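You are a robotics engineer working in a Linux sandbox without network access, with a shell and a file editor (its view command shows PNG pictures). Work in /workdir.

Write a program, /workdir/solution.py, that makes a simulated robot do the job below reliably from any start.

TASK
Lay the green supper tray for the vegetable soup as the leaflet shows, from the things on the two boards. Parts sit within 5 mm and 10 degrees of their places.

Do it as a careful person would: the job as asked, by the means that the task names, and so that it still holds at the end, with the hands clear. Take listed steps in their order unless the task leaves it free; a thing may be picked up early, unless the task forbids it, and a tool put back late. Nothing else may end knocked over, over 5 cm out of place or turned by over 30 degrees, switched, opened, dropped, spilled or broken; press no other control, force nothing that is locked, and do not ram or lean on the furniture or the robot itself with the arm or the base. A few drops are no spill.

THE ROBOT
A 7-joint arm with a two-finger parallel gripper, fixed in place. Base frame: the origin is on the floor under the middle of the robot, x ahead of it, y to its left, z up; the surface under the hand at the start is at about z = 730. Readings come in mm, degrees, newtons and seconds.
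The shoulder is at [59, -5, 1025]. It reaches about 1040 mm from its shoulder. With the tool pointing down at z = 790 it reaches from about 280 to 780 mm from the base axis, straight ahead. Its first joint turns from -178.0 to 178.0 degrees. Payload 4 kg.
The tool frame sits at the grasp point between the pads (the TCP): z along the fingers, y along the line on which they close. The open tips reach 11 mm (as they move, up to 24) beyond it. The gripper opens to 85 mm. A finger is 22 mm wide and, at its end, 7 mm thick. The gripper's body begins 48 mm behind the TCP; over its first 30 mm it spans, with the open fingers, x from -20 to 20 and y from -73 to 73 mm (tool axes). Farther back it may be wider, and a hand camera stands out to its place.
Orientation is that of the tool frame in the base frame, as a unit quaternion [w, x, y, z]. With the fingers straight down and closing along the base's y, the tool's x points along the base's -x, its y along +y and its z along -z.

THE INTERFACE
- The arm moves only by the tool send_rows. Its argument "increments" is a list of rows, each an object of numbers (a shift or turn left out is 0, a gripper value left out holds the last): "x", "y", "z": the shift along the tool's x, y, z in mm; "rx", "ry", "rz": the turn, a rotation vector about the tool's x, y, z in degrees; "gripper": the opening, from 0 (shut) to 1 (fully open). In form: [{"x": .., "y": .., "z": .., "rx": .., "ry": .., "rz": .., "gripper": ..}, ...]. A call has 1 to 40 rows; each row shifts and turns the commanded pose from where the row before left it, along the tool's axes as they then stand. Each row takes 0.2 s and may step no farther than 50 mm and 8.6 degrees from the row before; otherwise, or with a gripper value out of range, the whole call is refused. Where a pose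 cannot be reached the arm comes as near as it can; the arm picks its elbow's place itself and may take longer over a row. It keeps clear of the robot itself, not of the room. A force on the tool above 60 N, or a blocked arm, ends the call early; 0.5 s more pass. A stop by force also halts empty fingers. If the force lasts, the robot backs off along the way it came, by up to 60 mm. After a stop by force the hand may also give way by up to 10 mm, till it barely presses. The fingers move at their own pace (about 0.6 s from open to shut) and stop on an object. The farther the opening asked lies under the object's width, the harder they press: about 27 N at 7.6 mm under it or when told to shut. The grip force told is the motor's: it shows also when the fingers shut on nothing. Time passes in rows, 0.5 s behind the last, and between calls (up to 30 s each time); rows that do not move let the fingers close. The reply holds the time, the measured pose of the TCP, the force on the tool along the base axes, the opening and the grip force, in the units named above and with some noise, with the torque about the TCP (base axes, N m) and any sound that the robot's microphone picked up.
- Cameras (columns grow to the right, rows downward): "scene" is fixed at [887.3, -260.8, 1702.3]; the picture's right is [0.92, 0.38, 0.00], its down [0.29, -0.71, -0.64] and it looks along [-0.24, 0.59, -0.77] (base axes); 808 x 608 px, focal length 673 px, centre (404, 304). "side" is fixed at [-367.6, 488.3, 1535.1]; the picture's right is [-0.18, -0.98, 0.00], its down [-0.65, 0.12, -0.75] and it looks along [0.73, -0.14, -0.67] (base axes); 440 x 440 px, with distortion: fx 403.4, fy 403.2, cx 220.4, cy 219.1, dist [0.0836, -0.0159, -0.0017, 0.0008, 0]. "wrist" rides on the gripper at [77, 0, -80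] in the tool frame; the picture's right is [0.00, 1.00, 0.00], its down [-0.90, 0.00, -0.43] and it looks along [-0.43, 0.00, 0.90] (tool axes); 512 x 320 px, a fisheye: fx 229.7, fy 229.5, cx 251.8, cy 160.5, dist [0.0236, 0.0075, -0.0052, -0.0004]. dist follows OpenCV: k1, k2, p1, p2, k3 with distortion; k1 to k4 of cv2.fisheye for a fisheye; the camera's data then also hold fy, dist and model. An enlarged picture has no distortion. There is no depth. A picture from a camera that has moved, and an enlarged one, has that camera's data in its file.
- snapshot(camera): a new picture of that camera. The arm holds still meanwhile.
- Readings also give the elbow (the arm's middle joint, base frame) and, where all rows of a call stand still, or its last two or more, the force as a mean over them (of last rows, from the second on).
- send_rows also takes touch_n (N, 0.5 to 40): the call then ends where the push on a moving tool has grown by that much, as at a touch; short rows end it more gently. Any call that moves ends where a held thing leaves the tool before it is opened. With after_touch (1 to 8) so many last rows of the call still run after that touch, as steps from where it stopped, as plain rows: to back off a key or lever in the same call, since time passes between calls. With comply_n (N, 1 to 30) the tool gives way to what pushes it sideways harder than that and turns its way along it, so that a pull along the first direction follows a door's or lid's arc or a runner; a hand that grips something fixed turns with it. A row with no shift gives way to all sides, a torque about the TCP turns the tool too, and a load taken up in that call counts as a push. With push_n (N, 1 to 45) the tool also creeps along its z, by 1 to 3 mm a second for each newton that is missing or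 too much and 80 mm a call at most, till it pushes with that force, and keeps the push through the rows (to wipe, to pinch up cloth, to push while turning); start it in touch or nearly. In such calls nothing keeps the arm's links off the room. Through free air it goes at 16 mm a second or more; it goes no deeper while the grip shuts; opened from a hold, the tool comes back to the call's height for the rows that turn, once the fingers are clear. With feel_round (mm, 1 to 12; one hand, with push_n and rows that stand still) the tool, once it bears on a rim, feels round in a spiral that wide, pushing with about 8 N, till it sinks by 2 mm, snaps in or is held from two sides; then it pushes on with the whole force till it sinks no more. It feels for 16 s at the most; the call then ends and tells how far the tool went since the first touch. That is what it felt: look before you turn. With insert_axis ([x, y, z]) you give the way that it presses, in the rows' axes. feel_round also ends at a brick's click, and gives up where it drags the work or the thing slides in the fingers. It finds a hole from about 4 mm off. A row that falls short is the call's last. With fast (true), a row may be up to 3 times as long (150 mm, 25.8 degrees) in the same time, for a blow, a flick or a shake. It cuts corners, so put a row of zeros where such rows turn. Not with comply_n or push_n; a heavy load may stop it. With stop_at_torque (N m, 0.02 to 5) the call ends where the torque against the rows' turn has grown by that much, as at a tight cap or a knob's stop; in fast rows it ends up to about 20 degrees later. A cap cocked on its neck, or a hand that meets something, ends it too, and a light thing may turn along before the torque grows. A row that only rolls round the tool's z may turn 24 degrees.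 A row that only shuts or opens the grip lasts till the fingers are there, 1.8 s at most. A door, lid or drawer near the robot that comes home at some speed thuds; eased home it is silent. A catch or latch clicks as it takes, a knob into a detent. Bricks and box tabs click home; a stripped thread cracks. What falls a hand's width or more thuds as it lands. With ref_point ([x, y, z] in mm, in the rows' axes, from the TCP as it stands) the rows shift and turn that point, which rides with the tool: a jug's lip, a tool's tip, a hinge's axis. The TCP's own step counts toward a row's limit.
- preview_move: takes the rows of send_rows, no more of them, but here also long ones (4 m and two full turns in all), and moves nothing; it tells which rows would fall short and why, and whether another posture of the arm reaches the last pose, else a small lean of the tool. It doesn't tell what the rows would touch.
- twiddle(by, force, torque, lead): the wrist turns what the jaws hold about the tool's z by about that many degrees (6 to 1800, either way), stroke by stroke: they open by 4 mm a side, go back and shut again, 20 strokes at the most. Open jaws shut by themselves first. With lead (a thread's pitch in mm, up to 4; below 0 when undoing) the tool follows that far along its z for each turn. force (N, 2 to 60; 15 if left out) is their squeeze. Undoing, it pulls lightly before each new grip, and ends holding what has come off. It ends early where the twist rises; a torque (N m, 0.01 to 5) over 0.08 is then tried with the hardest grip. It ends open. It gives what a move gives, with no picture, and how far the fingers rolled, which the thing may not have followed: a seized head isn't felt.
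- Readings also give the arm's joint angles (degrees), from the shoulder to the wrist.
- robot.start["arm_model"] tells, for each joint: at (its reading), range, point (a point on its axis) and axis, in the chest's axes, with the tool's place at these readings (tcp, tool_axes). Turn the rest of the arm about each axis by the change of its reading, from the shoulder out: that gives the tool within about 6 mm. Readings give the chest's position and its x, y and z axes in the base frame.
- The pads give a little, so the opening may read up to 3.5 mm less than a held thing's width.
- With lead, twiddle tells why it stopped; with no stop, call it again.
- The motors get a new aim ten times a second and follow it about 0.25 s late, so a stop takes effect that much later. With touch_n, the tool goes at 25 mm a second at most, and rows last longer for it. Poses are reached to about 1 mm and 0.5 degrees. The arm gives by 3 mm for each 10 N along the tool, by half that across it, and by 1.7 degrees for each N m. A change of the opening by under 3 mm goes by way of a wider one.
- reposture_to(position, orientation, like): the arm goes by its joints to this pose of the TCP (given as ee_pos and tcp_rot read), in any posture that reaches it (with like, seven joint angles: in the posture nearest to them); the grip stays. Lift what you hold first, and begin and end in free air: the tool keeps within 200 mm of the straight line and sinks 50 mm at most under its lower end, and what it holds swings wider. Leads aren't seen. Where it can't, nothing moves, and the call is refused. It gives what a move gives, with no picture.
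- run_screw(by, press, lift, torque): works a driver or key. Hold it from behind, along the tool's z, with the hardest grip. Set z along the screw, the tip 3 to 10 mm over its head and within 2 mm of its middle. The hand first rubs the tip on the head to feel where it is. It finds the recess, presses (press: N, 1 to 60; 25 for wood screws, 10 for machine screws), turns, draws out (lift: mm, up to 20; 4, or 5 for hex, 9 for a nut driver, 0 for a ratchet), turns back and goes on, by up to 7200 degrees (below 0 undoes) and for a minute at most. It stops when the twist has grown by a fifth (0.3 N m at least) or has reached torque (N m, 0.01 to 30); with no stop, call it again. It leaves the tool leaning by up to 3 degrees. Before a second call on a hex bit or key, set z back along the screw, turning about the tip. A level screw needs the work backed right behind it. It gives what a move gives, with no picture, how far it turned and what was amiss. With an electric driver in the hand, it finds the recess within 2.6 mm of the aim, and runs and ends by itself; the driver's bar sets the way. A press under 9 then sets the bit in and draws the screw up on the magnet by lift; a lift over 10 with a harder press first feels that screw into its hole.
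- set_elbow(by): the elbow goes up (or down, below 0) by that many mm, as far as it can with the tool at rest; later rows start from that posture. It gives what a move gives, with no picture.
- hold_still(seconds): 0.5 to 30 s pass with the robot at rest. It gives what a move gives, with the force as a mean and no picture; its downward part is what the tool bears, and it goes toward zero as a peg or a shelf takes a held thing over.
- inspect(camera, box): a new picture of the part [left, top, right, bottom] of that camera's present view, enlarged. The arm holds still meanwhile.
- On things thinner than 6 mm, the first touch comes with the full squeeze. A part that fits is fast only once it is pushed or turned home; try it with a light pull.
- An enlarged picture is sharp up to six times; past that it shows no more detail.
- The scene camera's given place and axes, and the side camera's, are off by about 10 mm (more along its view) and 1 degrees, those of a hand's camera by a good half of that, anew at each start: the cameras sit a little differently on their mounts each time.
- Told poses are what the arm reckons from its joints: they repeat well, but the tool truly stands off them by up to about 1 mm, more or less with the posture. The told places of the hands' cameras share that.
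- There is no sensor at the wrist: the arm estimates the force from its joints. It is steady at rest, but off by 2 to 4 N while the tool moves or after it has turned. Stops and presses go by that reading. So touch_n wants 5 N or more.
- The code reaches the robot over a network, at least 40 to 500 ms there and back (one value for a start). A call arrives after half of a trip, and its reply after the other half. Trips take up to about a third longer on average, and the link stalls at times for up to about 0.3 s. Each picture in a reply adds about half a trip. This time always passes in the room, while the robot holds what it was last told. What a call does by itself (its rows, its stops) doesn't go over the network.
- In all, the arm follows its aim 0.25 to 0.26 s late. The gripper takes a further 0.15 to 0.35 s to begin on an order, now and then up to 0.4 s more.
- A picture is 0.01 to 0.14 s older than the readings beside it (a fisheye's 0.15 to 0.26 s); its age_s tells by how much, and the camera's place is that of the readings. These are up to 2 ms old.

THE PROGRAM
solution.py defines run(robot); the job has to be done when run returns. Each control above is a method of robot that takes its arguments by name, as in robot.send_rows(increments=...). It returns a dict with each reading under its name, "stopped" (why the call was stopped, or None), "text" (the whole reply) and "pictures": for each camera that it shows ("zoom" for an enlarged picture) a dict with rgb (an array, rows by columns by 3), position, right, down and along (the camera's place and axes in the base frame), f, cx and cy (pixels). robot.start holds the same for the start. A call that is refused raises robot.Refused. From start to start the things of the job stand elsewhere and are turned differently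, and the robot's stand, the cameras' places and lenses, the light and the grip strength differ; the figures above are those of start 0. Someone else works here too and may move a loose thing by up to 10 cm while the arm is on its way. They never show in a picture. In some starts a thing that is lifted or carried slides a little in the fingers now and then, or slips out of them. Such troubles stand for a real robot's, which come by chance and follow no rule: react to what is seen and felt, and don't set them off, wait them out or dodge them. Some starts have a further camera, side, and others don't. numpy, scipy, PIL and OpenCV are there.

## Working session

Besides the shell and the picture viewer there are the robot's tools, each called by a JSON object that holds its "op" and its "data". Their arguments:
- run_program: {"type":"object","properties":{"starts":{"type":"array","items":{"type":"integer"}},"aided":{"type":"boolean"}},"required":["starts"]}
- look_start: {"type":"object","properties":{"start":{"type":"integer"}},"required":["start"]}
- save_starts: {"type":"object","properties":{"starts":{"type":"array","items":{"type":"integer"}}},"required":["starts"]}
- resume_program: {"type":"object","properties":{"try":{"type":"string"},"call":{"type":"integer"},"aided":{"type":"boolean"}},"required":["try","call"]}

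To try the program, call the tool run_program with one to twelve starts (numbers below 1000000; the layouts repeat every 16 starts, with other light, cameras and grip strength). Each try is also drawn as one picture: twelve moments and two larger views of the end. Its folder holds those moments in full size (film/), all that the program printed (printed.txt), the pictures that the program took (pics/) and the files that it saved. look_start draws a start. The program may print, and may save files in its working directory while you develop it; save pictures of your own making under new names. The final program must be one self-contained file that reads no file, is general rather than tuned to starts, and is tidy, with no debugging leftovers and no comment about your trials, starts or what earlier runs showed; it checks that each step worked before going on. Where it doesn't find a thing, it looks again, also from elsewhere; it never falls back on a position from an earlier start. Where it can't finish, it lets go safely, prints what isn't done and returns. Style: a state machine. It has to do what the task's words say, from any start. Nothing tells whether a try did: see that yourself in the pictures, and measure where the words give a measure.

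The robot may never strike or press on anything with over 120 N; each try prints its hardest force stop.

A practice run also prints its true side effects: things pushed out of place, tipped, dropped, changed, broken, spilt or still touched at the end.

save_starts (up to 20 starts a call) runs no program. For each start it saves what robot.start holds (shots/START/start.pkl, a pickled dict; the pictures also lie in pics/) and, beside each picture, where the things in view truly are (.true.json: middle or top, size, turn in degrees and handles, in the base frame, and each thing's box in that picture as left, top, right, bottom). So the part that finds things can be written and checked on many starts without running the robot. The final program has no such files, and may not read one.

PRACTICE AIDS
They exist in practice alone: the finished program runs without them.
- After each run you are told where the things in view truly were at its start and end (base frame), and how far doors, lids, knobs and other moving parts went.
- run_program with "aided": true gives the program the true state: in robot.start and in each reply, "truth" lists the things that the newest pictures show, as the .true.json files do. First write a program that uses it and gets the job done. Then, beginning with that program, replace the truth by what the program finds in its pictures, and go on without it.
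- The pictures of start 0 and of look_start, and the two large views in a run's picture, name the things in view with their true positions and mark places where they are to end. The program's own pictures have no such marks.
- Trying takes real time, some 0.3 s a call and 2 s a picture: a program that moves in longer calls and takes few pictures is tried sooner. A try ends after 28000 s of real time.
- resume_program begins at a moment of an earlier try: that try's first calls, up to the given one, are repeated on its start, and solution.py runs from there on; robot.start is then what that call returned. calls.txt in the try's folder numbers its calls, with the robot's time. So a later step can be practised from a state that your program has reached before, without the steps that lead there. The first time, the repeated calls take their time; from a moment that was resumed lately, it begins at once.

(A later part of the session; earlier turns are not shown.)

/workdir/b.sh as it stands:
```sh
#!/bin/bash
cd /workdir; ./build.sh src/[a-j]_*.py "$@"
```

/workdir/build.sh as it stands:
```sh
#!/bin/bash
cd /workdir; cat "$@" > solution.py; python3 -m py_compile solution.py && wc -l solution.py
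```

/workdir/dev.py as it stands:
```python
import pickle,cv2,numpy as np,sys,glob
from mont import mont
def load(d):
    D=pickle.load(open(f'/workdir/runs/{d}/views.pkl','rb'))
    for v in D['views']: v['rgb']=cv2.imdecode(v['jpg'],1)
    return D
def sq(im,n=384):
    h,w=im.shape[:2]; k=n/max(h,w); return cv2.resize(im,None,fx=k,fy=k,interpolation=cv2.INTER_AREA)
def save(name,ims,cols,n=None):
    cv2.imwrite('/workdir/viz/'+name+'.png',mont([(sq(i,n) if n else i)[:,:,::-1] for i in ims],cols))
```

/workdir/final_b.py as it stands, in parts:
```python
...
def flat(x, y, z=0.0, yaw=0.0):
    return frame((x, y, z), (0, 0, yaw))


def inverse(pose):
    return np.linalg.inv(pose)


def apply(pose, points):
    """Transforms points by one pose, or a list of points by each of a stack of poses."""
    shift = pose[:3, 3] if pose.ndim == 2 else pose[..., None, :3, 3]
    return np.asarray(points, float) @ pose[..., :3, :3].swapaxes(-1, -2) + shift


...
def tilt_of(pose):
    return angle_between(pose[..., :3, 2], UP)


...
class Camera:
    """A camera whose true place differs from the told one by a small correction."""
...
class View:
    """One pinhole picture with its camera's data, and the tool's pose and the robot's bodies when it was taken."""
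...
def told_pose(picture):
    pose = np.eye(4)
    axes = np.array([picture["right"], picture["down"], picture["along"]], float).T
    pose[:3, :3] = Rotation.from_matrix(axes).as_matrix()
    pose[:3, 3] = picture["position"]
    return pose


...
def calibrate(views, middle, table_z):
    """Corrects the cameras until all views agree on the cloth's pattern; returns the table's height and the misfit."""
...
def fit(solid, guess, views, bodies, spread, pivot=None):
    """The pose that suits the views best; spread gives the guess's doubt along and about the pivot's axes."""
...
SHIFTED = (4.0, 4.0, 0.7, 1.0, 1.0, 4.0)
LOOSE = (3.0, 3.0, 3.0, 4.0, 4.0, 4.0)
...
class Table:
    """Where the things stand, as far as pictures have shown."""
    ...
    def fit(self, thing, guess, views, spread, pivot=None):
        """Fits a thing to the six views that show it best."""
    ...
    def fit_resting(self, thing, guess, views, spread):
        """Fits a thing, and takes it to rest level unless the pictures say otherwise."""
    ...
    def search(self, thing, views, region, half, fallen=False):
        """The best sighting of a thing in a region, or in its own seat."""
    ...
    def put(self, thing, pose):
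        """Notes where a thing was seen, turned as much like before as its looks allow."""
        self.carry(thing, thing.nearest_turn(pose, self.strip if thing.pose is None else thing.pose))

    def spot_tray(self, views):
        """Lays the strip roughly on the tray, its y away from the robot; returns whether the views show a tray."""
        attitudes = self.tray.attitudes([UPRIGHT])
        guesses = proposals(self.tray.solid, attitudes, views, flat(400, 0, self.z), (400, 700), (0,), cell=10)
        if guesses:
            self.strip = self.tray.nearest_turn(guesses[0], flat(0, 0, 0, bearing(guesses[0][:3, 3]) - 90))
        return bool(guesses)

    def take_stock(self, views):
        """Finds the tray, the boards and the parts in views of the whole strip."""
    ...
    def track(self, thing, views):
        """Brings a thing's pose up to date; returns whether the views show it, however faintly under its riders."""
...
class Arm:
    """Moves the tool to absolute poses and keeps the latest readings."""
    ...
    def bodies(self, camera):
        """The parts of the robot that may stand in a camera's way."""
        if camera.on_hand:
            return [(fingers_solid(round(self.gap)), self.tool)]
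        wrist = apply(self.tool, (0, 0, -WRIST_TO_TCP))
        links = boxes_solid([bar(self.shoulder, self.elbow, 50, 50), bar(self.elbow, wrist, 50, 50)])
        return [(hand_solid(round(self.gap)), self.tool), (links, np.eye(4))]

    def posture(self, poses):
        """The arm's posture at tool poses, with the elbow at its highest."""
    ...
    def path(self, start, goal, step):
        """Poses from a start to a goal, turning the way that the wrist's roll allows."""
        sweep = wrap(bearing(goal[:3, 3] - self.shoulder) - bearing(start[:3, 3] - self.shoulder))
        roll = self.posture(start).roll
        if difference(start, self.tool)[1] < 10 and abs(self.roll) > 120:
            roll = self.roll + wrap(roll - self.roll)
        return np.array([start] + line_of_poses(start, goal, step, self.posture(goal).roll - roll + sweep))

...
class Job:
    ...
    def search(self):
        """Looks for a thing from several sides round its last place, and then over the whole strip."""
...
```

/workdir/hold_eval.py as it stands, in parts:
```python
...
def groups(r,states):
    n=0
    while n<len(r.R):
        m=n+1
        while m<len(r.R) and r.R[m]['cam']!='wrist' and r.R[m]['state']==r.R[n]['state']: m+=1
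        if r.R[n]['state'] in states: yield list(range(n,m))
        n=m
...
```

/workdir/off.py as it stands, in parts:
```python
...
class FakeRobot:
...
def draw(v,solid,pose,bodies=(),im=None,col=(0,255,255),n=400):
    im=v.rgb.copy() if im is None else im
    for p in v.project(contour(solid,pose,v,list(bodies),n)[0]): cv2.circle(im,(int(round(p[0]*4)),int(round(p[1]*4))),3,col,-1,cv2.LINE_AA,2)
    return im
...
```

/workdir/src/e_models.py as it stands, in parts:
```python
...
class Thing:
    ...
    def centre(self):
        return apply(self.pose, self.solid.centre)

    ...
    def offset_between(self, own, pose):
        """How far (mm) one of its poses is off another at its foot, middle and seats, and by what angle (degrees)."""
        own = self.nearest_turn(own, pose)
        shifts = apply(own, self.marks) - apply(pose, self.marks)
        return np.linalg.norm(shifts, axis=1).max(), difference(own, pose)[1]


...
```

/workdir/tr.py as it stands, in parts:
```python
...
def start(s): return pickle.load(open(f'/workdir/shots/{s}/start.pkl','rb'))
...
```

View /workdir/viz/t.png

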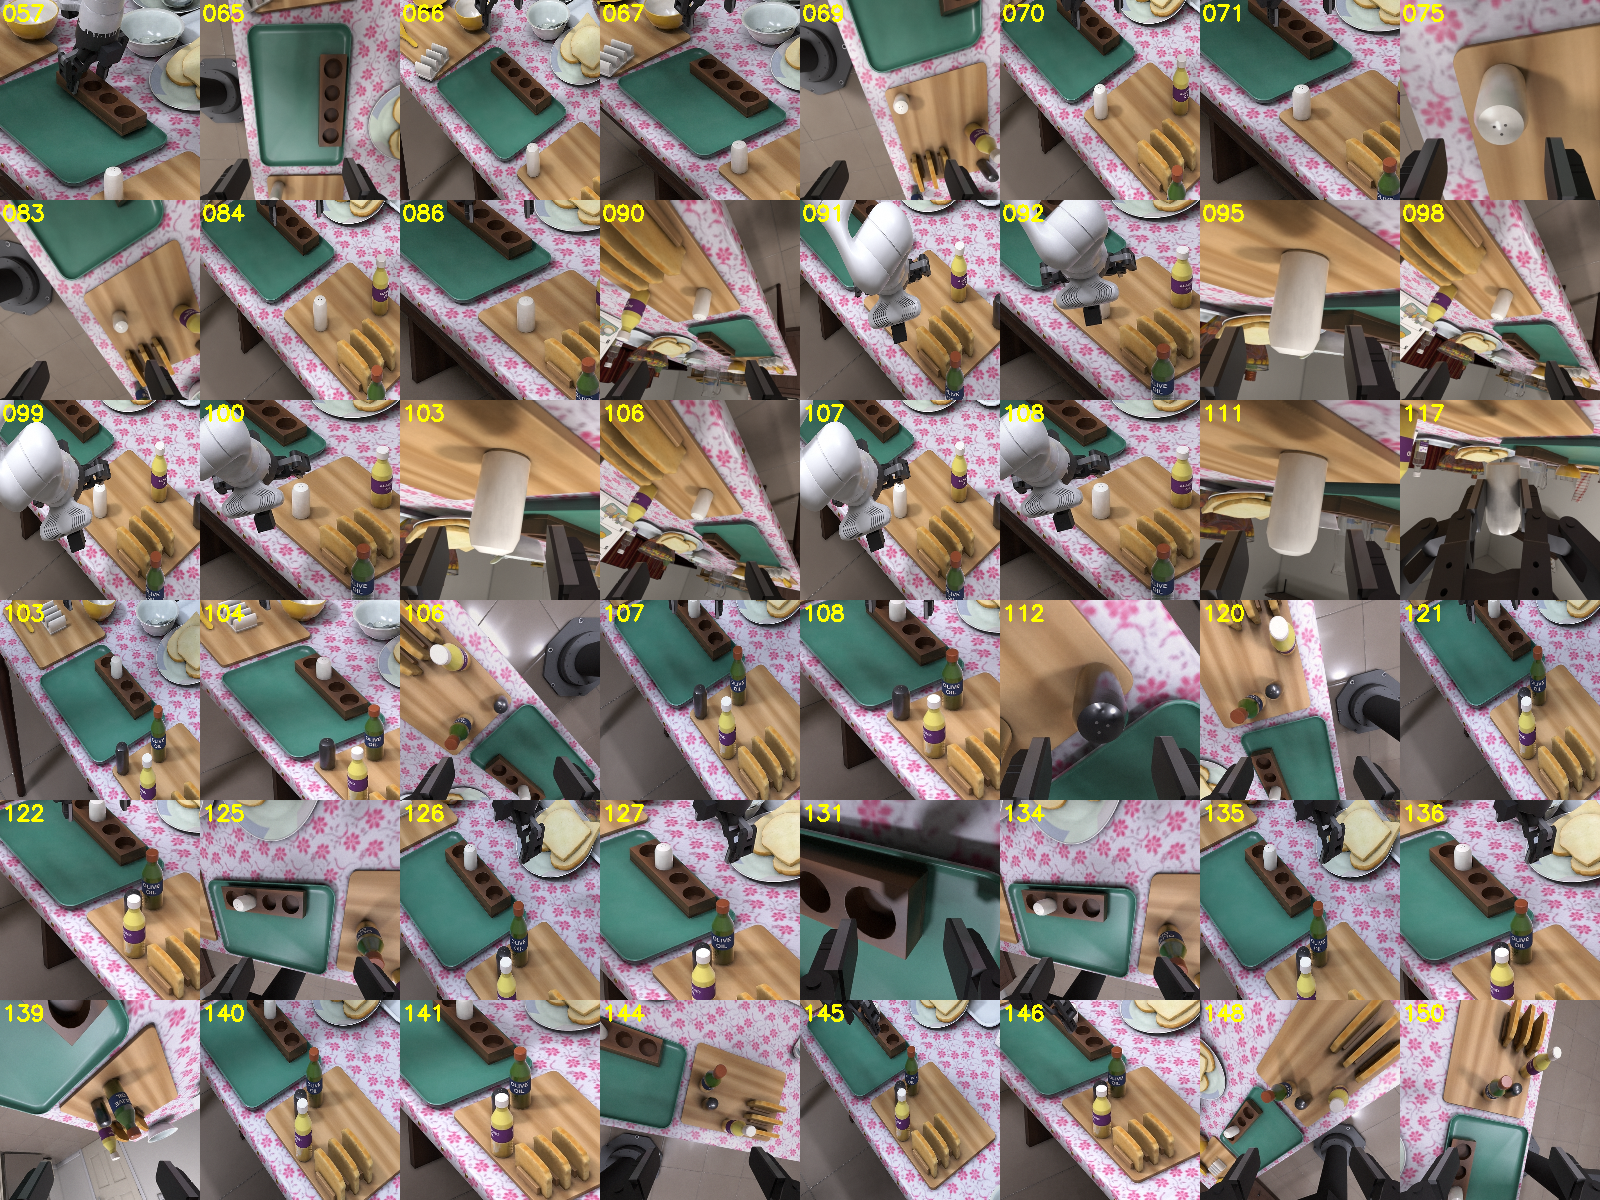

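```bash
cd /workdir && ./b.sh exp/devtail.py
```

```text
1872 solution.py
```

{"op": "run_program", "data": {"starts": [75,77,87], "aided": true}}

```text
start 75: the program ran to its end; ended at 619 s after 552 calls; force stops 0; side effects: none; picture: runs/032_start75/film.png
truly, at the start (base frame, mm): green supper tray middle [438.0, 386.0, 738.0], turned -45.0 degrees; cruet block middle [666.0, 259.0, 752.0], turned 57.0 degrees; olive oil cruet middle [722.0, -39.0, 788.0], turned -112.0 degrees; salt pot middle [549.0, 182.0, 769.0], turned -45.0 degrees; pepper pot middle [821.0, 138.0, 769.0], turned -106.0 degrees; almond oil cruet middle [730.0, 202.0, 797.0], turned 136.0 degrees; yellow saucer middle [162.0, 765.0, 749.0], turned 150.0 degrees; yellow bowl middle [318.0, 656.0, 766.0], turned 3.0 degrees; toast rack middle [231.0, 493.0, 754.0], turned -22.0 degrees; toast half middle [675.0, 42.0, 768.0], turned -45.0 degrees; toast half middle [701.0, 67.0, 768.0], turned -45.0 degrees; toast half middle [726.0, 93.0, 768.0], turned -45.0 degrees; yellow spoon middle [115.0, 602.0, 750.0], turned -39.0 degrees; beech board middle [203.0, 622.0, 734.0], turned -39.0 degrees
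truly, at the end (base frame, mm): green supper tray middle [438.0, 386.0, 738.0], turned -45.0 degrees; cruet block middle [486.0, 433.0, 747.0], turned 135.0 degrees; olive oil cruet middle [435.0, 486.0, 798.0], turned -53.0 degrees; salt pot middle [469.0, 450.0, 770.0], turned -16.0 degrees; pepper pot middle [504.0, 417.0, 770.0], turned -57.0 degrees; almond oil cruet middle [537.0, 383.0, 798.0], turned 165.0 degrees; yellow saucer middle [359.0, 423.0, 744.0], turned 169.0 degrees; yellow bowl middle [358.0, 423.0, 765.0], turned -28.0 degrees; toast rack middle [486.0, 298.0, 749.0], turned -45.0 degrees; toast half middle [486.0, 299.0, 769.0], turned -45.0 degrees; toast half middle [467.0, 280.0, 769.0], turned -44.0 degrees; toast half middle [503.0, 316.0, 769.0], turned -45.0 degrees; yellow spoon middle [422.0, 350.0, 745.0], turned -135.0 degrees; bread plate middle [657.0, 538.0, 749.0], turned -45.0 degrees; bread slice middle [675.0, 544.0, 769.0]; soup spoon middle [567.0, 628.0, 768.0], turned -48.0 degrees
The tray is laid.
real 1033 {'survey': 1, 'inspect': 15, 'grasp': 15, 'release': 15, 'review': 1}

start 77: the program ran to its end; ended at 486 s after 422 calls; force stops 0; side effects: none; picture: runs/032_start77/film.png
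truly, at the start (base frame, mm): green supper tray middle [518.0, -100.0, 738.0], turned -90.0 degrees; cruet block middle [612.0, -395.0, 752.0], turned -90.0 degrees; olive oil cruet middle [546.0, -325.0, 797.0], turned 50.0 degrees; salt pot middle [516.0, -603.0, 761.0], turned 164.0 degrees; pepper pot middle [457.0, -301.0, 769.0], turned 152.0 degrees; almond oil cruet middle [455.0, -410.0, 797.0], turned -9.0 degrees; yellow saucer middle [616.0, 373.0, 747.0], turned -172.0 degrees; yellow bowl middle [678.0, 170.0, 762.0], turned -76.0 degrees; toast rack middle [547.0, 226.0, 754.0], turned -2.0 degrees; toast half middle [457.0, -498.0, 768.0], turned -90.0 degrees; toast half middle [493.0, -498.0, 768.0], turned -90.0 degrees; toast half middle [529.0, -498.0, 768.0], turned -90.0 degrees; yellow spoon middle [483.0, 287.0, 750.0], turned -92.0 degrees; beech board middle [542.0, -420.0, 742.0], turned -90.0 degrees; bread slice middle [812.0, -143.0, 769.0]; bread plate middle [795.0, -134.0, 749.0], turned -90.0 degrees
truly, at the end (base frame, mm): green supper tray middle [518.0, -100.0, 738.0], turned -90.0 degrees; cruet block middle [586.0, -101.0, 747.0], turned -90.0 degrees; olive oil cruet middle [587.0, -28.0, 798.0], turned 81.0 degrees; salt pot middle [585.0, -77.0, 770.0], turned -166.0 degrees; pepper pot middle [586.0, -126.0, 770.0], turned 173.0 degrees; almond oil cruet middle [587.0, -175.0, 798.0], turned 23.0 degrees; yellow saucer middle [486.0, -16.0, 744.0], turned 180.0 degrees; yellow bowl middle [486.0, -16.0, 765.0], turned -136.0 degrees; toast rack middle [487.0, -197.0, 749.0], turned -90.0 degrees; toast half middle [512.0, -196.0, 769.0], turned -90.0 degrees; toast half middle [461.0, -196.0, 769.0], turned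 -90.0 degrees; toast half middle [486.0, -197.0, 769.0], turned -90.0 degrees; yellow spoon middle [481.0, -113.0, 745.0], turned 180.0 degrees; bread slice middle [812.0, -143.0, 769.0]; bread plate middle [795.0, -134.0, 749.0], turned -90.0 degrees; bread slice middle [818.0, -103.0, 760.0]
The tray is laid.
real 828 {'survey': 1, 'inspect': 12, 'grasp': 12, 'release': 12, 'review': 1}

start 87: the program ran to its end; ended at 501 s after 411 calls; force stops 0; side effects: none; picture: runs/032_start87/film.png
truly, at the start (base frame, mm): green supper tray middle [512.0, 234.0, 738.0], turned -45.0 degrees; cruet block middle [850.0, 93.0, 750.0], turned 148.0 degrees; olive oil cruet middle [701.0, 48.0, 797.0], turned 92.0 degrees; salt pot middle [621.0, -46.0, 761.0], turned 82.0 degrees; pepper pot middle [810.0, 252.0, 760.0], turned -122.0 degrees; almond oil cruet middle [643.0, 26.0, 797.0], turned -133.0 degrees; yellow saucer middle [194.0, 643.0, 746.0], turned 124.0 degrees; yellow bowl middle [370.0, 487.0, 766.0], turned -34.0 degrees; toast rack middle [310.0, 398.0, 754.0], turned 56.0 degrees; toast half middle [746.0, -99.0, 768.0], turned -45.0 degrees; toast half middle [771.0, -74.0, 768.0], turned -45.0 degrees; toast half middle [797.0, -48.0, 768.0], turned -45.0 degrees; yellow spoon middle [200.0, 469.0, 750.0], turned -34.0 degrees; beech board middle [285.0, 496.0, 734.0], turned -34.0 degrees
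truly, at the end (base frame, mm): green supper tray middle [512.0, 234.0, 738.0], turned -45.0 degrees; cruet block middle [561.0, 284.0, 747.0], turned 135.0 degrees; olive oil cruet middle [509.0, 335.0, 798.0], turned 124.0 degrees; salt pot middle [543.0, 300.0, 770.0], turned 123.0 degrees; pepper pot middle [578.0, 267.0, 770.0], turned -80.0 degrees; almond oil cruet middle [613.0, 231.0, 798.0], turned -111.0 degrees; yellow saucer middle [430.0, 273.0, 744.0], turned 116.0 degrees; yellow bowl middle [430.0, 273.0, 765.0], turned -63.0 degrees; toast rack middle [560.0, 144.0, 749.0], turned 135.0 degrees; toast half middle [542.0, 127.0, 769.0], turned -45.0 degrees; toast half middle [560.0, 145.0, 769.0], turned -45.0 degrees; toast half middle [577.0, 163.0, 769.0], turned -45.0 degrees; yellow spoon middle [496.0, 198.0, 745.0], turned -135.0 degrees; soup spoon middle [638.0, 486.0, 768.0], turned -48.0 degrees; bread slice middle [746.0, 402.0, 769.0]; bread plate middle [728.0, 397.0, 749.0], turned -45.0 degrees
The tray is laid.
real 826 {'survey': 1, 'inspect': 12, 'grasp': 12, 'release': 12, 'review': 1}
```

```bash
cd /workdir && ls runs/031_start75/pics | head -12; ls runs/031_start75/pics | tail -30 | tr '\n' ' '; cat runs/031_start75/pics/095_zoom.json; echo; cat runs/031_start75/pics/091_zoom.json; echo; ls runs/031_start75 runs/031_start75/film; cat runs/031_start75/calls.txt | sed -n 55,103p | tr '\n' ';'; echo; cat runs/031_start77/calls.txt | sed -n 95,160p | tr '\n' ';'; grep -v '^    f \|      fit\|    pic' runs/032_start75/log.txt | grep 'verify\|ASIDE' | cut -c1-170
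```

```text
000_scene.json
000_scene.png
000_side.json
000_side.png
000_wrist.json
000_wrist.png
001_zoom.json
001_zoom.png
002_zoom.json
002_zoom.png
003_zoom.json
003_zoom.png
108_zoom.json 108_zoom.png 111_zoom.json 111_zoom.png 117_zoom.json 117_zoom.png 125_zoom.json 125_zoom.png 126_zoom.json 126_zoom.png 127_zoom.json 127_zoom.png 131_zoom.json 131_zoom.png 134_zoom.json 134_zoom.png 135_zoom.json 135_zoom.png 136_zoom.json 136_zoom.png 140_zoom.json 140_zoom.png 143_zoom.json 143_zoom.png 144_zoom.json 144_zoom.png 145_zoom.json 145_zoom.png 149_zoom.json 149_zoom.png {"position": [595.0, -16.8, 803.0], "right": [-0.989, -0.0123, -0.1475], "down": [-0.1457, 0.2573, 0.9553], "along": [0.0263, 0.9663, -0.2562], "f": 761.8, "cx": 287.4, "cy": 206.3, "age_s": 0.236}
{"position": [696.5, -836.5, 1705.9], "right": [0.9973, 0.074, 0.0], "down": [0.0436, -0.5876, -0.808], "along": [-0.0598, 0.8058, -0.5892], "f": 2453.2, "cx": 424.6, "cy": -29.4, "age_s": 0.046}
runs/031_start75:
calls.txt
film
film.png
pics
printed.txt
solution.py

runs/031_start75/film:
00_0s.png
01_13s.png
02_62s.png
03_73s.png
04_85s.png
05_98s.png
06_118s.png
07_134s.png
08_151s.png
09_191s.png
10_249s.png
11_272s.png
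55 92.3 s inspect;56 92.4 s inspect;57 92.5 s inspect;58 95.0 s send_rows;59 95.0 s inspect;60 95.1 s inspect;61 95.2 s inspect;62 98.3 s send_rows;63 99.3 s send_rows;64 99.4 s inspect;65 100.3 s send_rows;66 103.3 s send_rows;67 104.9 s send_rows;68 106.5 s send_rows;69 108.2 s send_rows;70 110.3 s send_rows;71 110.4 s inspect;72 110.5 s inspect;73 110.6 s inspect;74 118.0 s send_rows;75 119.6 s set_elbow;76 119.7 s inspect;77 119.8 s inspect;78 119.9 s inspect;79 122.5 s send_rows;80 123.8 s send_rows;81 123.9 s inspect;82 126.5 s send_rows;83 126.5 s inspect;84 126.6 s inspect;85 126.7 s inspect;86 130.0 s send_rows;87 131.4 s send_rows;88 131.5 s inspect;89 134.1 s send_rows;90 134.1 s inspect;91 134.2 s inspect;92 134.3 s inspect;93 138.1 s send_rows;94 139.6 s send_rows;95 139.7 s inspect;96 140.6 s send_rows;97 143.4 s send_rows;98 144.8 s send_rows;99 146.5 s send_rows;100 146.6 s inspect;101 150.1 s send_rows;102 151.5 s send_rows;103 153.2 s send_rows;
95 133.0 s send_rows;96 133.1 s inspect;97 134.1 s send_rows;98 137.1 s send_rows;99 139.4 s send_rows;100 141.3 s send_rows;101 143.1 s send_rows;102 145.2 s send_rows;103 145.3 s inspect;104 145.4 s inspect;105 145.5 s inspect;106 171.0 s send_rows;107 171.1 s inspect;108 171.2 s inspect;109 171.3 s inspect;110 198.3 s send_rows;111 199.8 s send_rows;112 199.9 s inspect;113 223.6 s send_rows;114 223.7 s inspect;115 223.8 s inspect;116 223.9 s inspect;117 249.3 s send_rows;118 249.3 s inspect;119 249.5 s inspect;120 249.6 s inspect;121 273.3 s send_rows;122 273.3 s inspect;123 273.4 s inspect;124 273.6 s inspect;125 277.4 s send_rows;126 277.4 s inspect;127 279.9 s send_rows;128 279.9 s inspect;129 304.6 s send_rows;130 304.7 s inspect;131 304.8 s inspect;132 304.9 s inspect;133 330.5 s send_rows;134 331.9 s send_rows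;135 332.0 s inspect;136 332.9 s send_rows;137 335.1 s send_rows;138 336.5 s send_rows;139 338.0 s send_rows;140 339.4 s send_rows;141 364.1 s send_rows;142 364.2 s inspect;143 364.3 s inspect;144 364.4 s inspect;145 389.6 s send_rows;146 391.0 s send_rows;147 391.0 s inspect;148 415.3 s send_rows;149 415.4 s inspect;150 415.5 s inspect;151 415.6 s inspect;152 445.0 s send_rows;153 446.4 s send_rows;154 446.5 s inspect;155 448.9 s send_rows;  => verify CHOOSE cpu 1.8 offset [3.1 0.3] [0.6 2.7 0.5] TRUE err [-0.3 -0.1 -0.4] yaw -0.4 tilt 0
  => verify CHOOSE cpu 0.3 offset [1.3 0.7] [-0.9  0.4  0.5] TRUE err [ 1.1 -2.  -0.3] yaw -0.4 tilt 0
  => verify CHOOSE cpu 0.3 offset [0.3 0.3] [ 0.  -0.2  0.1] TRUE err [ 0.9 -0.1  1.2] yaw -0.0 tilt 0
  => verify CHOOSE cpu 2.6 offset [2.5 0.5] [ 1.4 -2.1 -0.3] TRUE err [0.2 0.1 0.8] yaw 0.0 tilt 0
  => verify CHOOSE cpu 0.4 offset [0.4 0.3] [ 0.2 -0.3 -0.1] TRUE err [-0.7 -0.6  1.2] yaw 0.0 tilt 0
  => verify CHOOSE cpu 0.5 offset [0.4 0.4] [-0.4 -0.2 -0.1] TRUE err [ 0.3 -0.4  0.1] yaw 0.0 tilt 0
  => verify CHOOSE cpu 0.5 offset [1.6 0.2] [-1.3  0.9 -0. ] TRUE err [-0.5 -0.1 -0.1] yaw -0.0 tilt 0
  => verify CHOOSE cpu 2.4 offset [4.  0.5] [-0.7  3.4  1.9] TRUE err [0.2 0.1 0.2] yaw 0.0 tilt 0
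  => verify CHOOSE cpu 0.5 offset [1.3 0.4] [ 0.8 -0.3  0.8] TRUE err [-1.1 -0.9 -0.9] yaw -0.0 tilt 0
  => verify CHOOSE cpu 0.6 offset [1.4 0.1] [-1.2 -0.4  0.5] TRUE err [ 0.4 -0.   0.2] yaw -0.0 tilt 0
  => verify CHOOSE cpu 0.5 offset [2.1 0.3] [-1.2  1.6  0. ] TRUE err [ 0.2  0.3 -0.4] yaw 0.2 tilt 0
  => verify CHOOSE cpu 0.7 offset [1.4 0.7] [-1.1 -0.8 -0. ] TRUE err [0.5 0.  0.1] yaw -0.2 tilt 0
  => verify CHOOSE cpu 0.8 offset [1.2 0.2] [-1.1  0.3 -0.3] TRUE err [ 1.7  1.5 -0.3] yaw -0.8 tilt 0
  => verify CHOOSE cpu 1.3 offset [1.  0.5] [-0.4  0.8  0.1] TRUE err [ 0.6 -1.6  0.3] yaw -0.2 tilt 0
  => verify CHOOSE cpu 1.0 offset [2.  0.1] [-1.8  0.7  0.4] TRUE err [-1.2  0.5  1.8] yaw -0.2 tilt 23
```

```bash
cd /workdir && cat > rec.py <<'EOF'
# offline access to the pictures of a run without logging
from off import *
import json
np.set_printoptions(precision=1,suppress=True,linewidth=200)
class Rec:
    def __init__(s,d,start_from):
        s.d=f'/workdir/runs/{d}'; s.start=pickle.load(open(f'/workdir/runs/{start_from}/start.pkl','rb')); s.arm=Arm(FakeRobot(s.start))
        s.cams={n:Camera(n,p,s.arm.tool) for n,p in s.start['pictures'].items()}
        calls=[l.split() for l in open(s.d+'/calls.txt')]; ins=[int(c[0]) for c in calls if c[-1]=='inspect']
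        fs=sorted(glob.glob(s.d+'/pics/*_zoom.png'),key=lambda f:int(os.path.basename(f).split('_')[0])); assert len(fs)==len(ins),(len(fs),len(ins))
        s.P={}; tool=s.arm.tool
        for n,f in zip(ins,fs):
            j=json.load(open(f[:-4]+'.json')); name=next((k for k,c in s.cams.items() if not c.on_hand and np.linalg.norm(c.mount[:3,3]-j['position'])<2),'wrist')
            if name=='wrist': tool=told_pose(j)@inverse(s.cams['wrist'].mount)
            s.P[n]=dict(j,file=f,cam=name,tool=tool)
        s.groups=[]
        for n in ins:
            if s.groups and s.groups[-1][-1]==n-1: s.groups[-1].append(n)
            else: s.groups.append([n])
    def view(s,n,gap=85.):
        p=dict(s.P[n]); p['rgb']=np.ascontiguousarray(cv2.imread(p['file'])[:,:,::-1]); a=s.arm; a.tool=a.aim=p['tool']; a.gap=gap; po=a.posture(a.tool); a.elbow=po.elbow; a.roll=float(po.roll); c=s.cams[p['cam']]
        v=View(p,c,a.tool,a.bodies(c)); v.n=n; return v
    def views(s,*n,gap=85.): return [s.view(k,gap) for k in n]
    def table(s):
        f=s.d+'/table.pkl'; tb=Table(730.)
        if not os.path.exists(f):
            tb.spot_tray(s.views(*s.groups[0])); V=s.views(*sum(s.groups[1:8],[])); tb.z,sc=calibrate(V,tb.strip[:3,3],730.); tb.take_stock(V)
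            pickle.dump((tb.z,tb.strip,[t.pose for t in tb.things],{k:(c.correction,c.white) for k,c in s.cams.items()}),open(f,'wb'))
        tb.z,tb.strip,ps,cs=pickle.load(open(f,'rb'))
        for t,p in zip(tb.things,ps): t.pose=p
        for k,c in s.cams.items(): c.correction,c.white=cs[k]
        return tb
def sg(r,t=None): return f'sup {r.support:.2f} fill {r.fill:.2f} seen {r.seen:.1f} merit {r.merit:.2f}'+(f' at {apply(r.pose,t.solid.centre)} tilt {tilt_of(r.pose):.0f}' if t else '')
EOF
cat > t8.py <<'EOF'
from rec import *
R=Rec('031_start75','032_start75'); tb=R.table(); print(R.groups[8:])
block,salt=tb.parts[:2]; block.pose=block.seat; print(salt.centre)
ims=[]
for g,a in (((71,72,73),None),((76,77,78),81),((83,84,85),88),((90,91,92),95),((106,107,108),111),((113,114,115),118),((120,121,122),125)):
    V=R.views(*g); ok=tb.track(salt,V); r=tb.fit_resting(salt,salt.pose,V,LOOSE); print(g,ok,sg(r,salt))
    if a:
        v=R.views(a,gap=45.); gl=tb.fit(salt,salt.pose,v,SHIFTED); print('   glimpse',sg(gl,salt),np.array(salt.offset_between(gl.pose,salt.pose)))
        ims+=[draw(V[0],salt.solid,salt.pose,n=80),draw(v[0],salt.solid,gl.pose,im=draw(v[0],salt.solid,salt.pose,n=150),col=(255,0,0),n=150)]
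save('t',ims,4,400)
EOF
python t8.py
```

```text
[[27, 28, 29], [32], [37, 38, 39], [42, 43, 44], [47, 48, 49], [55, 56, 57], [59, 60, 61], [64], [71, 72, 73], [76, 77, 78], [81], [83, 84, 85], [88], [90, 91, 92], [95], [100], [106, 107, 108], [111], [113, 114, 115], [118], [120, 121, 122], [125]]
[548.6 181.8 770.4]
(71, 72, 73) True sup 0.42 fill 0.71 seen 3.0 merit 0.42 at [596.5 163.6 764.6] tilt 85
(76, 77, 78) True sup 0.43 fill 0.72 seen 1.1 merit 0.43 at [597.1 156.1 773.4] tilt 70
   glimpse sup 0.30 fill 0.79 seen 1.0 merit 0.30 at [598.1 147.  772.8] tilt 70 [10.   4.9]
(83, 84, 85) True sup 0.46 fill 0.82 seen 2.8 merit 0.46 at [594.5 166.2 762.8] tilt 82
   glimpse sup 0.26 fill 0.79 seen 1.0 merit 0.26 at [597.3 157.9 764.1] tilt 82 [7. 4.]
(90, 91, 92) True sup 0.47 fill 0.82 seen 2.9 merit 0.47 at [594.  167.8 761.6] tilt 81
   glimpse sup 0.26 fill 0.82 seen 1.0 merit 0.26 at [598.2 164.4 762.7] tilt 81 [4.4 2.2]
(106, 107, 108) True sup 0.43 fill 0.80 seen 3.0 merit 0.43 at [599.7 174.9 758.4] tilt 83
   glimpse sup 0.26 fill 0.79 seen 1.0 merit 0.26 at [607.7 175.7 759.3] tilt 83 [ 8.1 21. ]
(113, 114, 115) True sup 0.43 fill 0.81 seen 3.0 merit 0.43 at [599.5 178.9 753.7] tilt 84
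   glimpse sup 0.16 fill 0.58 seen 1.0 merit 0.16 at [610.8 177.6 754.7] tilt 84 [11.1  9. ]
(120, 121, 122) True sup 0.43 fill 0.81 seen 3.0 merit 0.43 at [599.3 180.4 752.4] tilt 84
   glimpse sup 0.15 fill 0.53 seen 1.0 merit 0.15 at [611.6 177.9 753.2] tilt 84 [12.3  8.6]
```

View /workdir/viz/t.png

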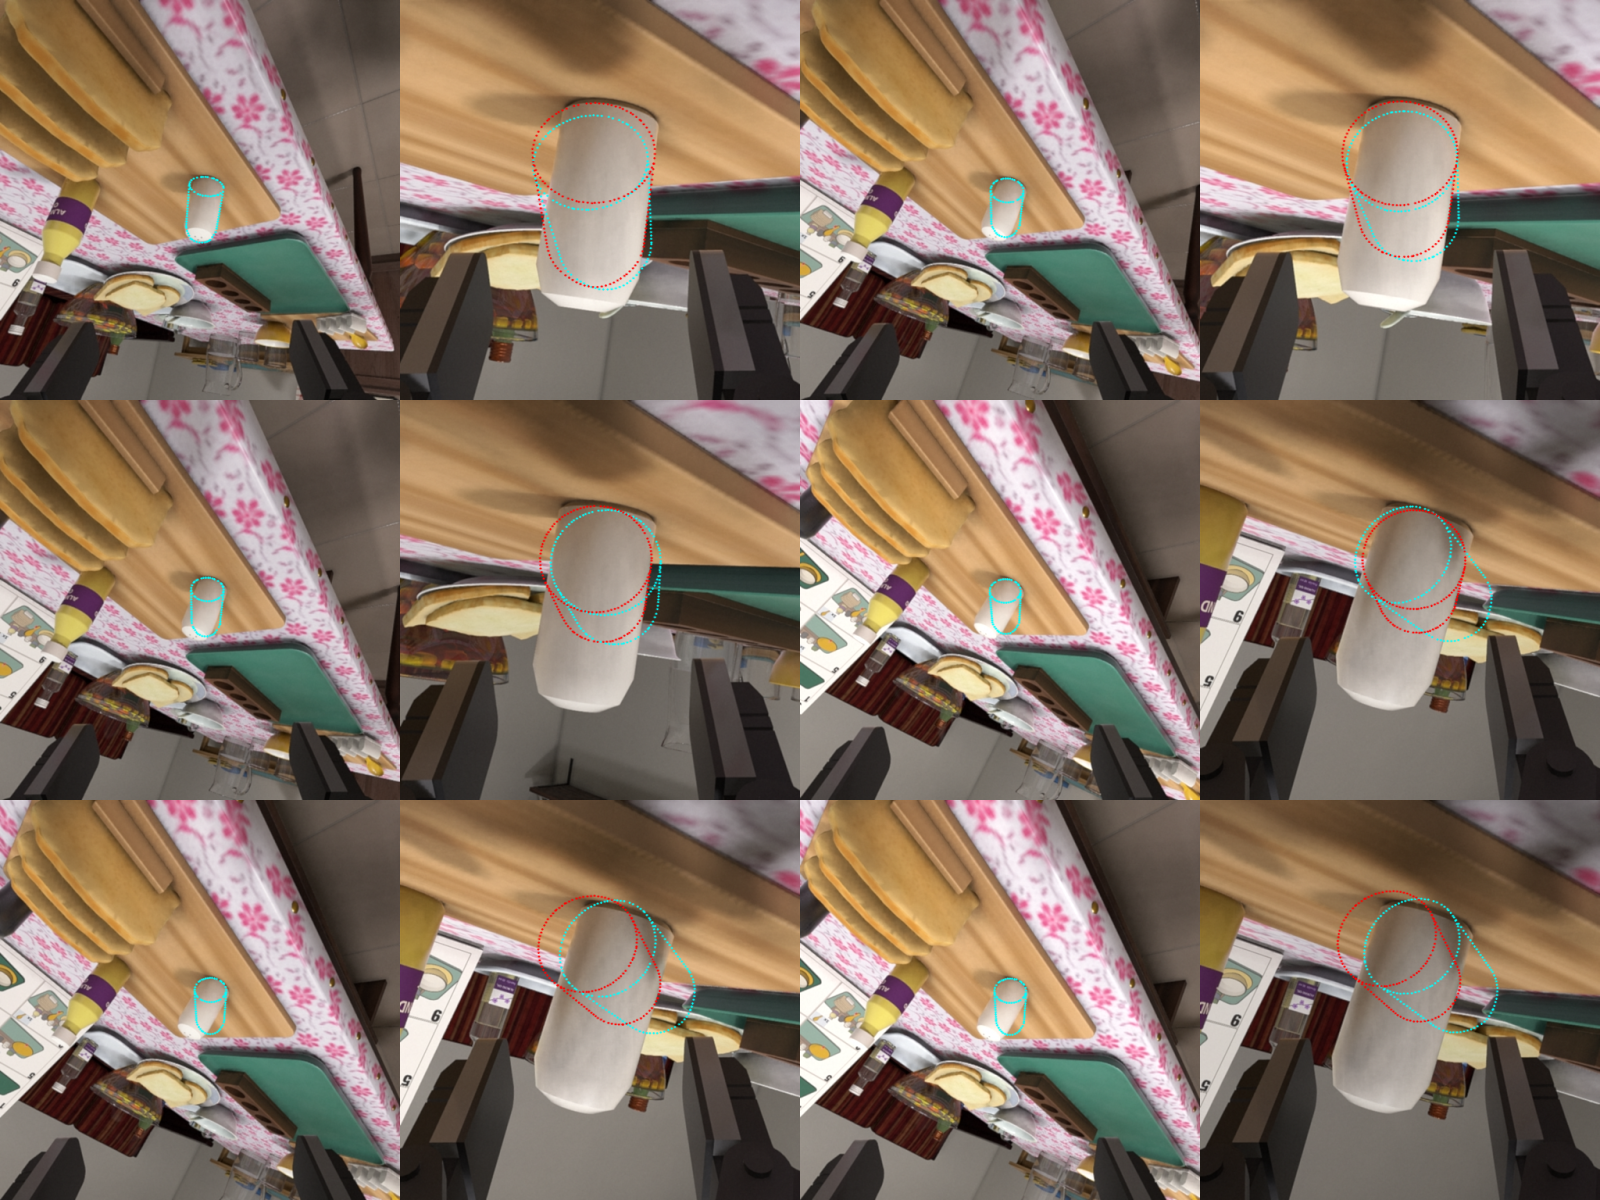

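```bash
cd /workdir && cat > t9.py <<'EOF'
from rec import *
R=Rec('031_start77','032_start77'); tb=R.table(); print(R.groups[8:])
block,salt,pep=tb.parts[:3]; block.pose=block.seat; salt.pose=salt.seat; print(pep.centre)
ims=[]
true=flat(497,-340,739)
for g,a in (((103,104,105),None),((107,108,109),112),((114,115,116),None),((118,119,120),None),((122,123,124,126,128),None),((130,131,132),135),((142,143,144),147),((149,150,151),154)):
    V=R.views(*g)
    if len(g)>3: s=tb.search(pep,V,flat(*pep.centre[:2],tb.z),(190,190),True); tb.put(pep,s.pose); ok='search'
    else: ok=tb.track(pep,V)
    r=tb.fit_resting(pep,pep.pose,V,LOOSE); print(g,ok,sg(r,pep),'| true:',sg(tb.fit_resting(pep,true,V,LOOSE),pep))
    ims+=[draw(V[0],pep.solid,pep.pose,n=80)]
    if a:
        v=R.views(a,gap=45.); gl=tb.fit(pep,pep.pose,v,SHIFTED); print('   glimpse',sg(gl,pep),np.array(pep.offset_between(gl.pose,pep.pose)))
        ims+=[draw(v[0],pep.solid,gl.pose,im=draw(v[0],pep.solid,pep.pose,n=150),col=(255,0,0),n=150)]
save('t',ims,4,400)
EOF
python t9.py
```

```text
[[27, 28, 29], [33], [38, 39, 40], [42, 43, 44], [47, 48, 49], [55, 56, 57], [59, 60, 61], [64], [69, 70, 71], [74, 75, 76], [79, 80, 81], [87, 88, 89], [91, 92, 93], [96], [103, 104, 105], [107, 108, 109], [112], [114, 115, 116], [118, 119, 120], [122, 123, 124], [126], [128], [130, 131, 132], [135], [142, 143, 144], [147], [149, 150, 151], [154]]
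[ 457.7 -299.7  770.2]
(103, 104, 105) True sup 0.29 fill 0.82 seen 2.9 merit 0.29 at [ 587.1 -192.4  754.1] tilt 88 | true: sup 0.46 fill 0.62 seen 1.7 merit 0.46 at [ 497.3 -339.   770.4] tilt 1
(107, 108, 109) True sup 0.36 fill 0.71 seen 1.5 merit 0.36 at [ 597.3 -182.6  744.3] tilt 94 | true: sup 0.62 fill 0.73 seen 0.7 merit 0.62 at [ 497.1 -339.3  770.5] tilt 0
   glimpse sup 0.27 fill 0.41 seen 0.8 merit 0.22 at [ 597.  -185.   743.6] tilt 97 [3.3 4.4]
(114, 115, 116) True sup 0.35 fill 0.68 seen 1.4 merit 0.35 at [ 597.8 -182.1  743.4] tilt 94 | true: sup 0.62 fill 0.72 seen 0.7 merit 0.62 at [ 497.1 -339.3  770.5] tilt 0
(118, 119, 120) True sup 0.49 fill 0.60 seen 1.8 merit 0.49 at [ 504.2 -326.8  763. ] tilt 150 | true: sup 0.51 fill 0.65 seen 1.7 merit 0.51 at [ 496.6 -339.5  770.3] tilt 0
(122, 123, 124, 126, 128) search sup 0.29 fill 0.47 seen 4.2 merit 0.28 at [ 492.2 -354.8  796.4] tilt 118 | true: sup 0.51 fill 0.66 seen 3.5 merit 0.51 at [ 497.4 -339.   770.1] tilt 1
(130, 131, 132) True sup 0.45 fill 0.49 seen 1.2 merit 0.44 at [ 496.1 -348.2  790. ] tilt 116 | true: sup 0.65 fill 0.67 seen 0.6 merit 0.65 at [ 497.  -339.2  770.5] tilt 0
   glimpse sup 0.00 fill 0.00 seen 0.0 merit 0.00 at [ 496.2 -348.1  789.9] tilt 116 [0. 0.]
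(142, 143, 144) True sup 0.44 fill 0.48 seen 1.2 merit 0.42 at [ 496.2 -347.7  790.4] tilt 118 | true: sup 0.63 fill 0.66 seen 0.6 merit 0.63 at [ 497.  -339.2  770.5] tilt 0
   glimpse sup 0.00 fill 0.00 seen 0.0 merit 0.00 at [ 496.2 -347.7  790.2] tilt 118 [0. 0.]
(149, 150, 151) True sup 0.48 fill 0.56 seen 1.1 merit 0.48 at [ 495.3 -347.7  789.4] tilt 114 | true: sup 0.65 fill 0.67 seen 0.6 merit 0.65 at [ 497.  -339.3  770.5] tilt 0
   glimpse sup 0.00 fill 0.00 seen 0.0 merit 0.00 at [ 495.4 -347.8  789.5] tilt 115 [0. 0.]
```

View /workdir/viz/t.png

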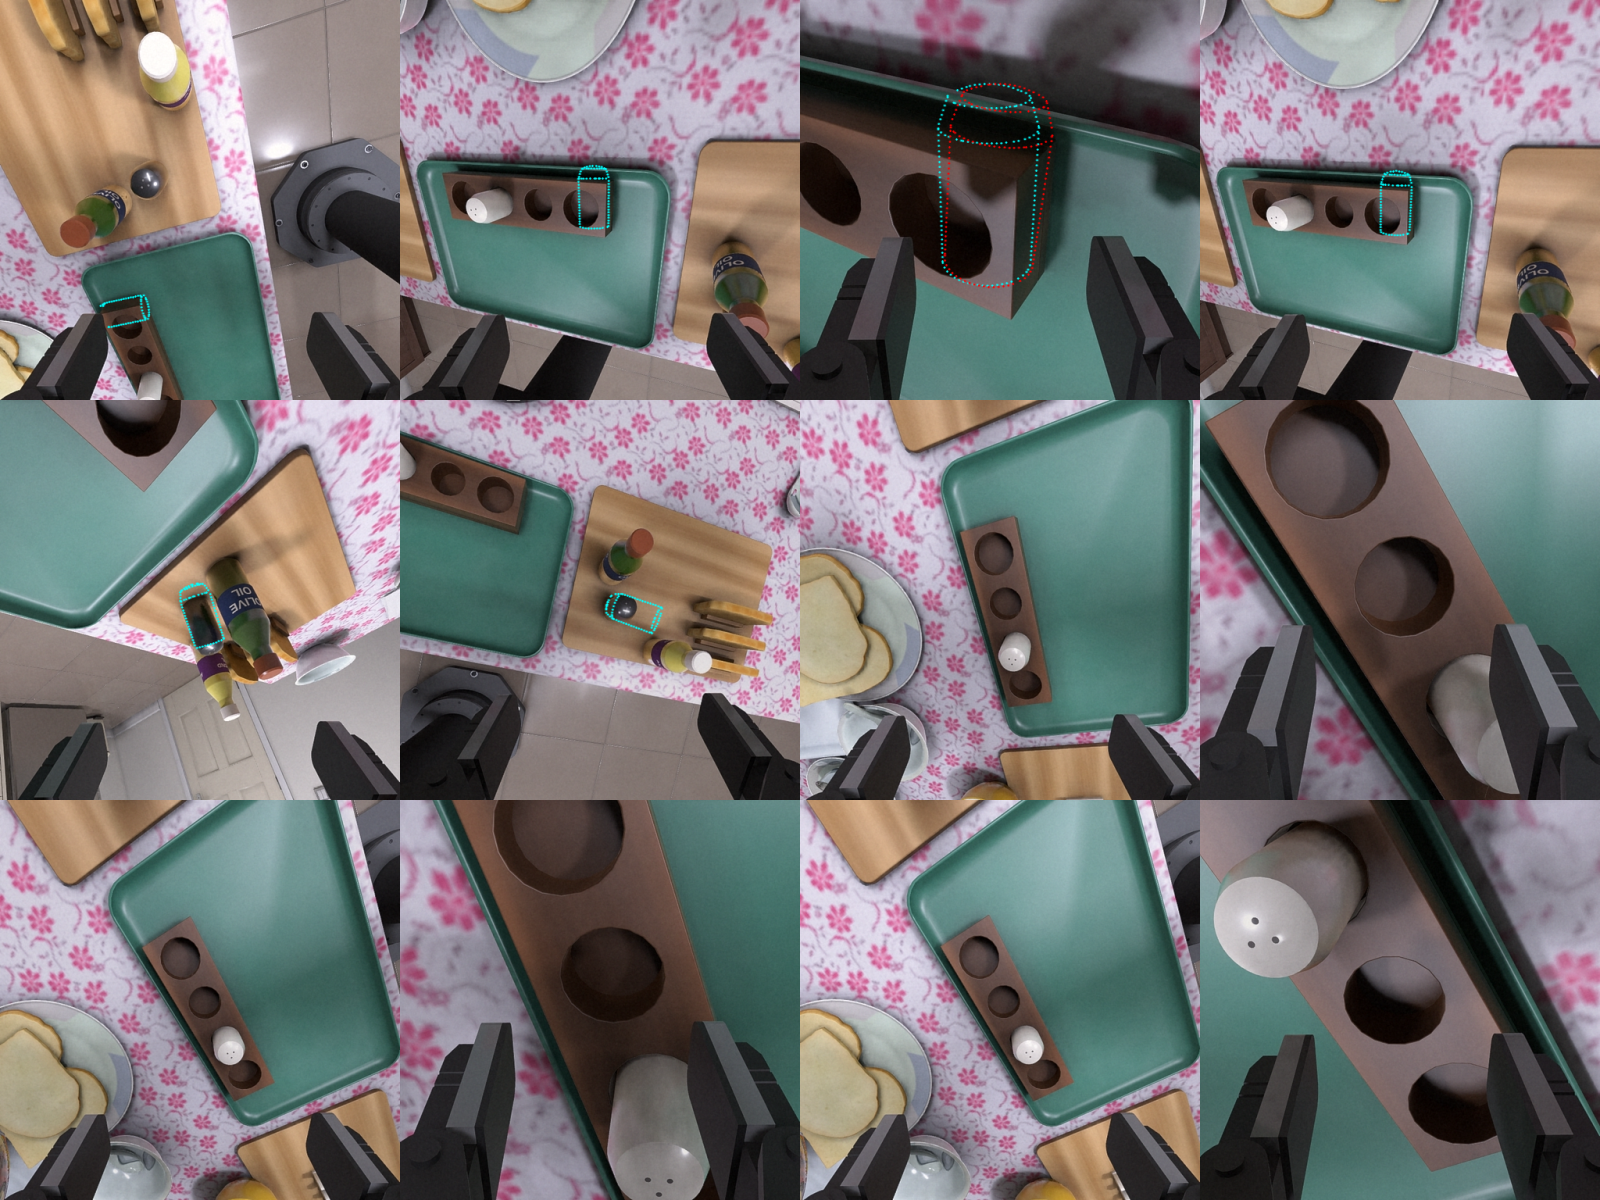

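```bash
cd /workdir; cat > t10.py <<'EOF'
from rec import *
R=Rec('031_start87','032_start87'); tb=R.table()
G=[g for g in R.groups if g[0]>330]; T={int(l.split()[0]):float(l.split()[1]) for l in open(R.d+'/calls.txt')}
ims=[]
for g in G:
    im=cv2.resize(cv2.imread(R.P[g[0]]['file']),(160,160)); cv2.putText(im,f'{g[0]} {T[g[0]]:.0f}',(2,16),0,.55,(0,255,255),2); ims.append(im)
print(len(ims)); ims+=[ims[0]*0]*(-len(ims)%10)
cv2.imwrite('viz/t.png',np.vstack([np.hstack(ims[i:i+10]) for i in range(0,len(ims),10)]))
EOF
python t10.py
```

```text
80
```

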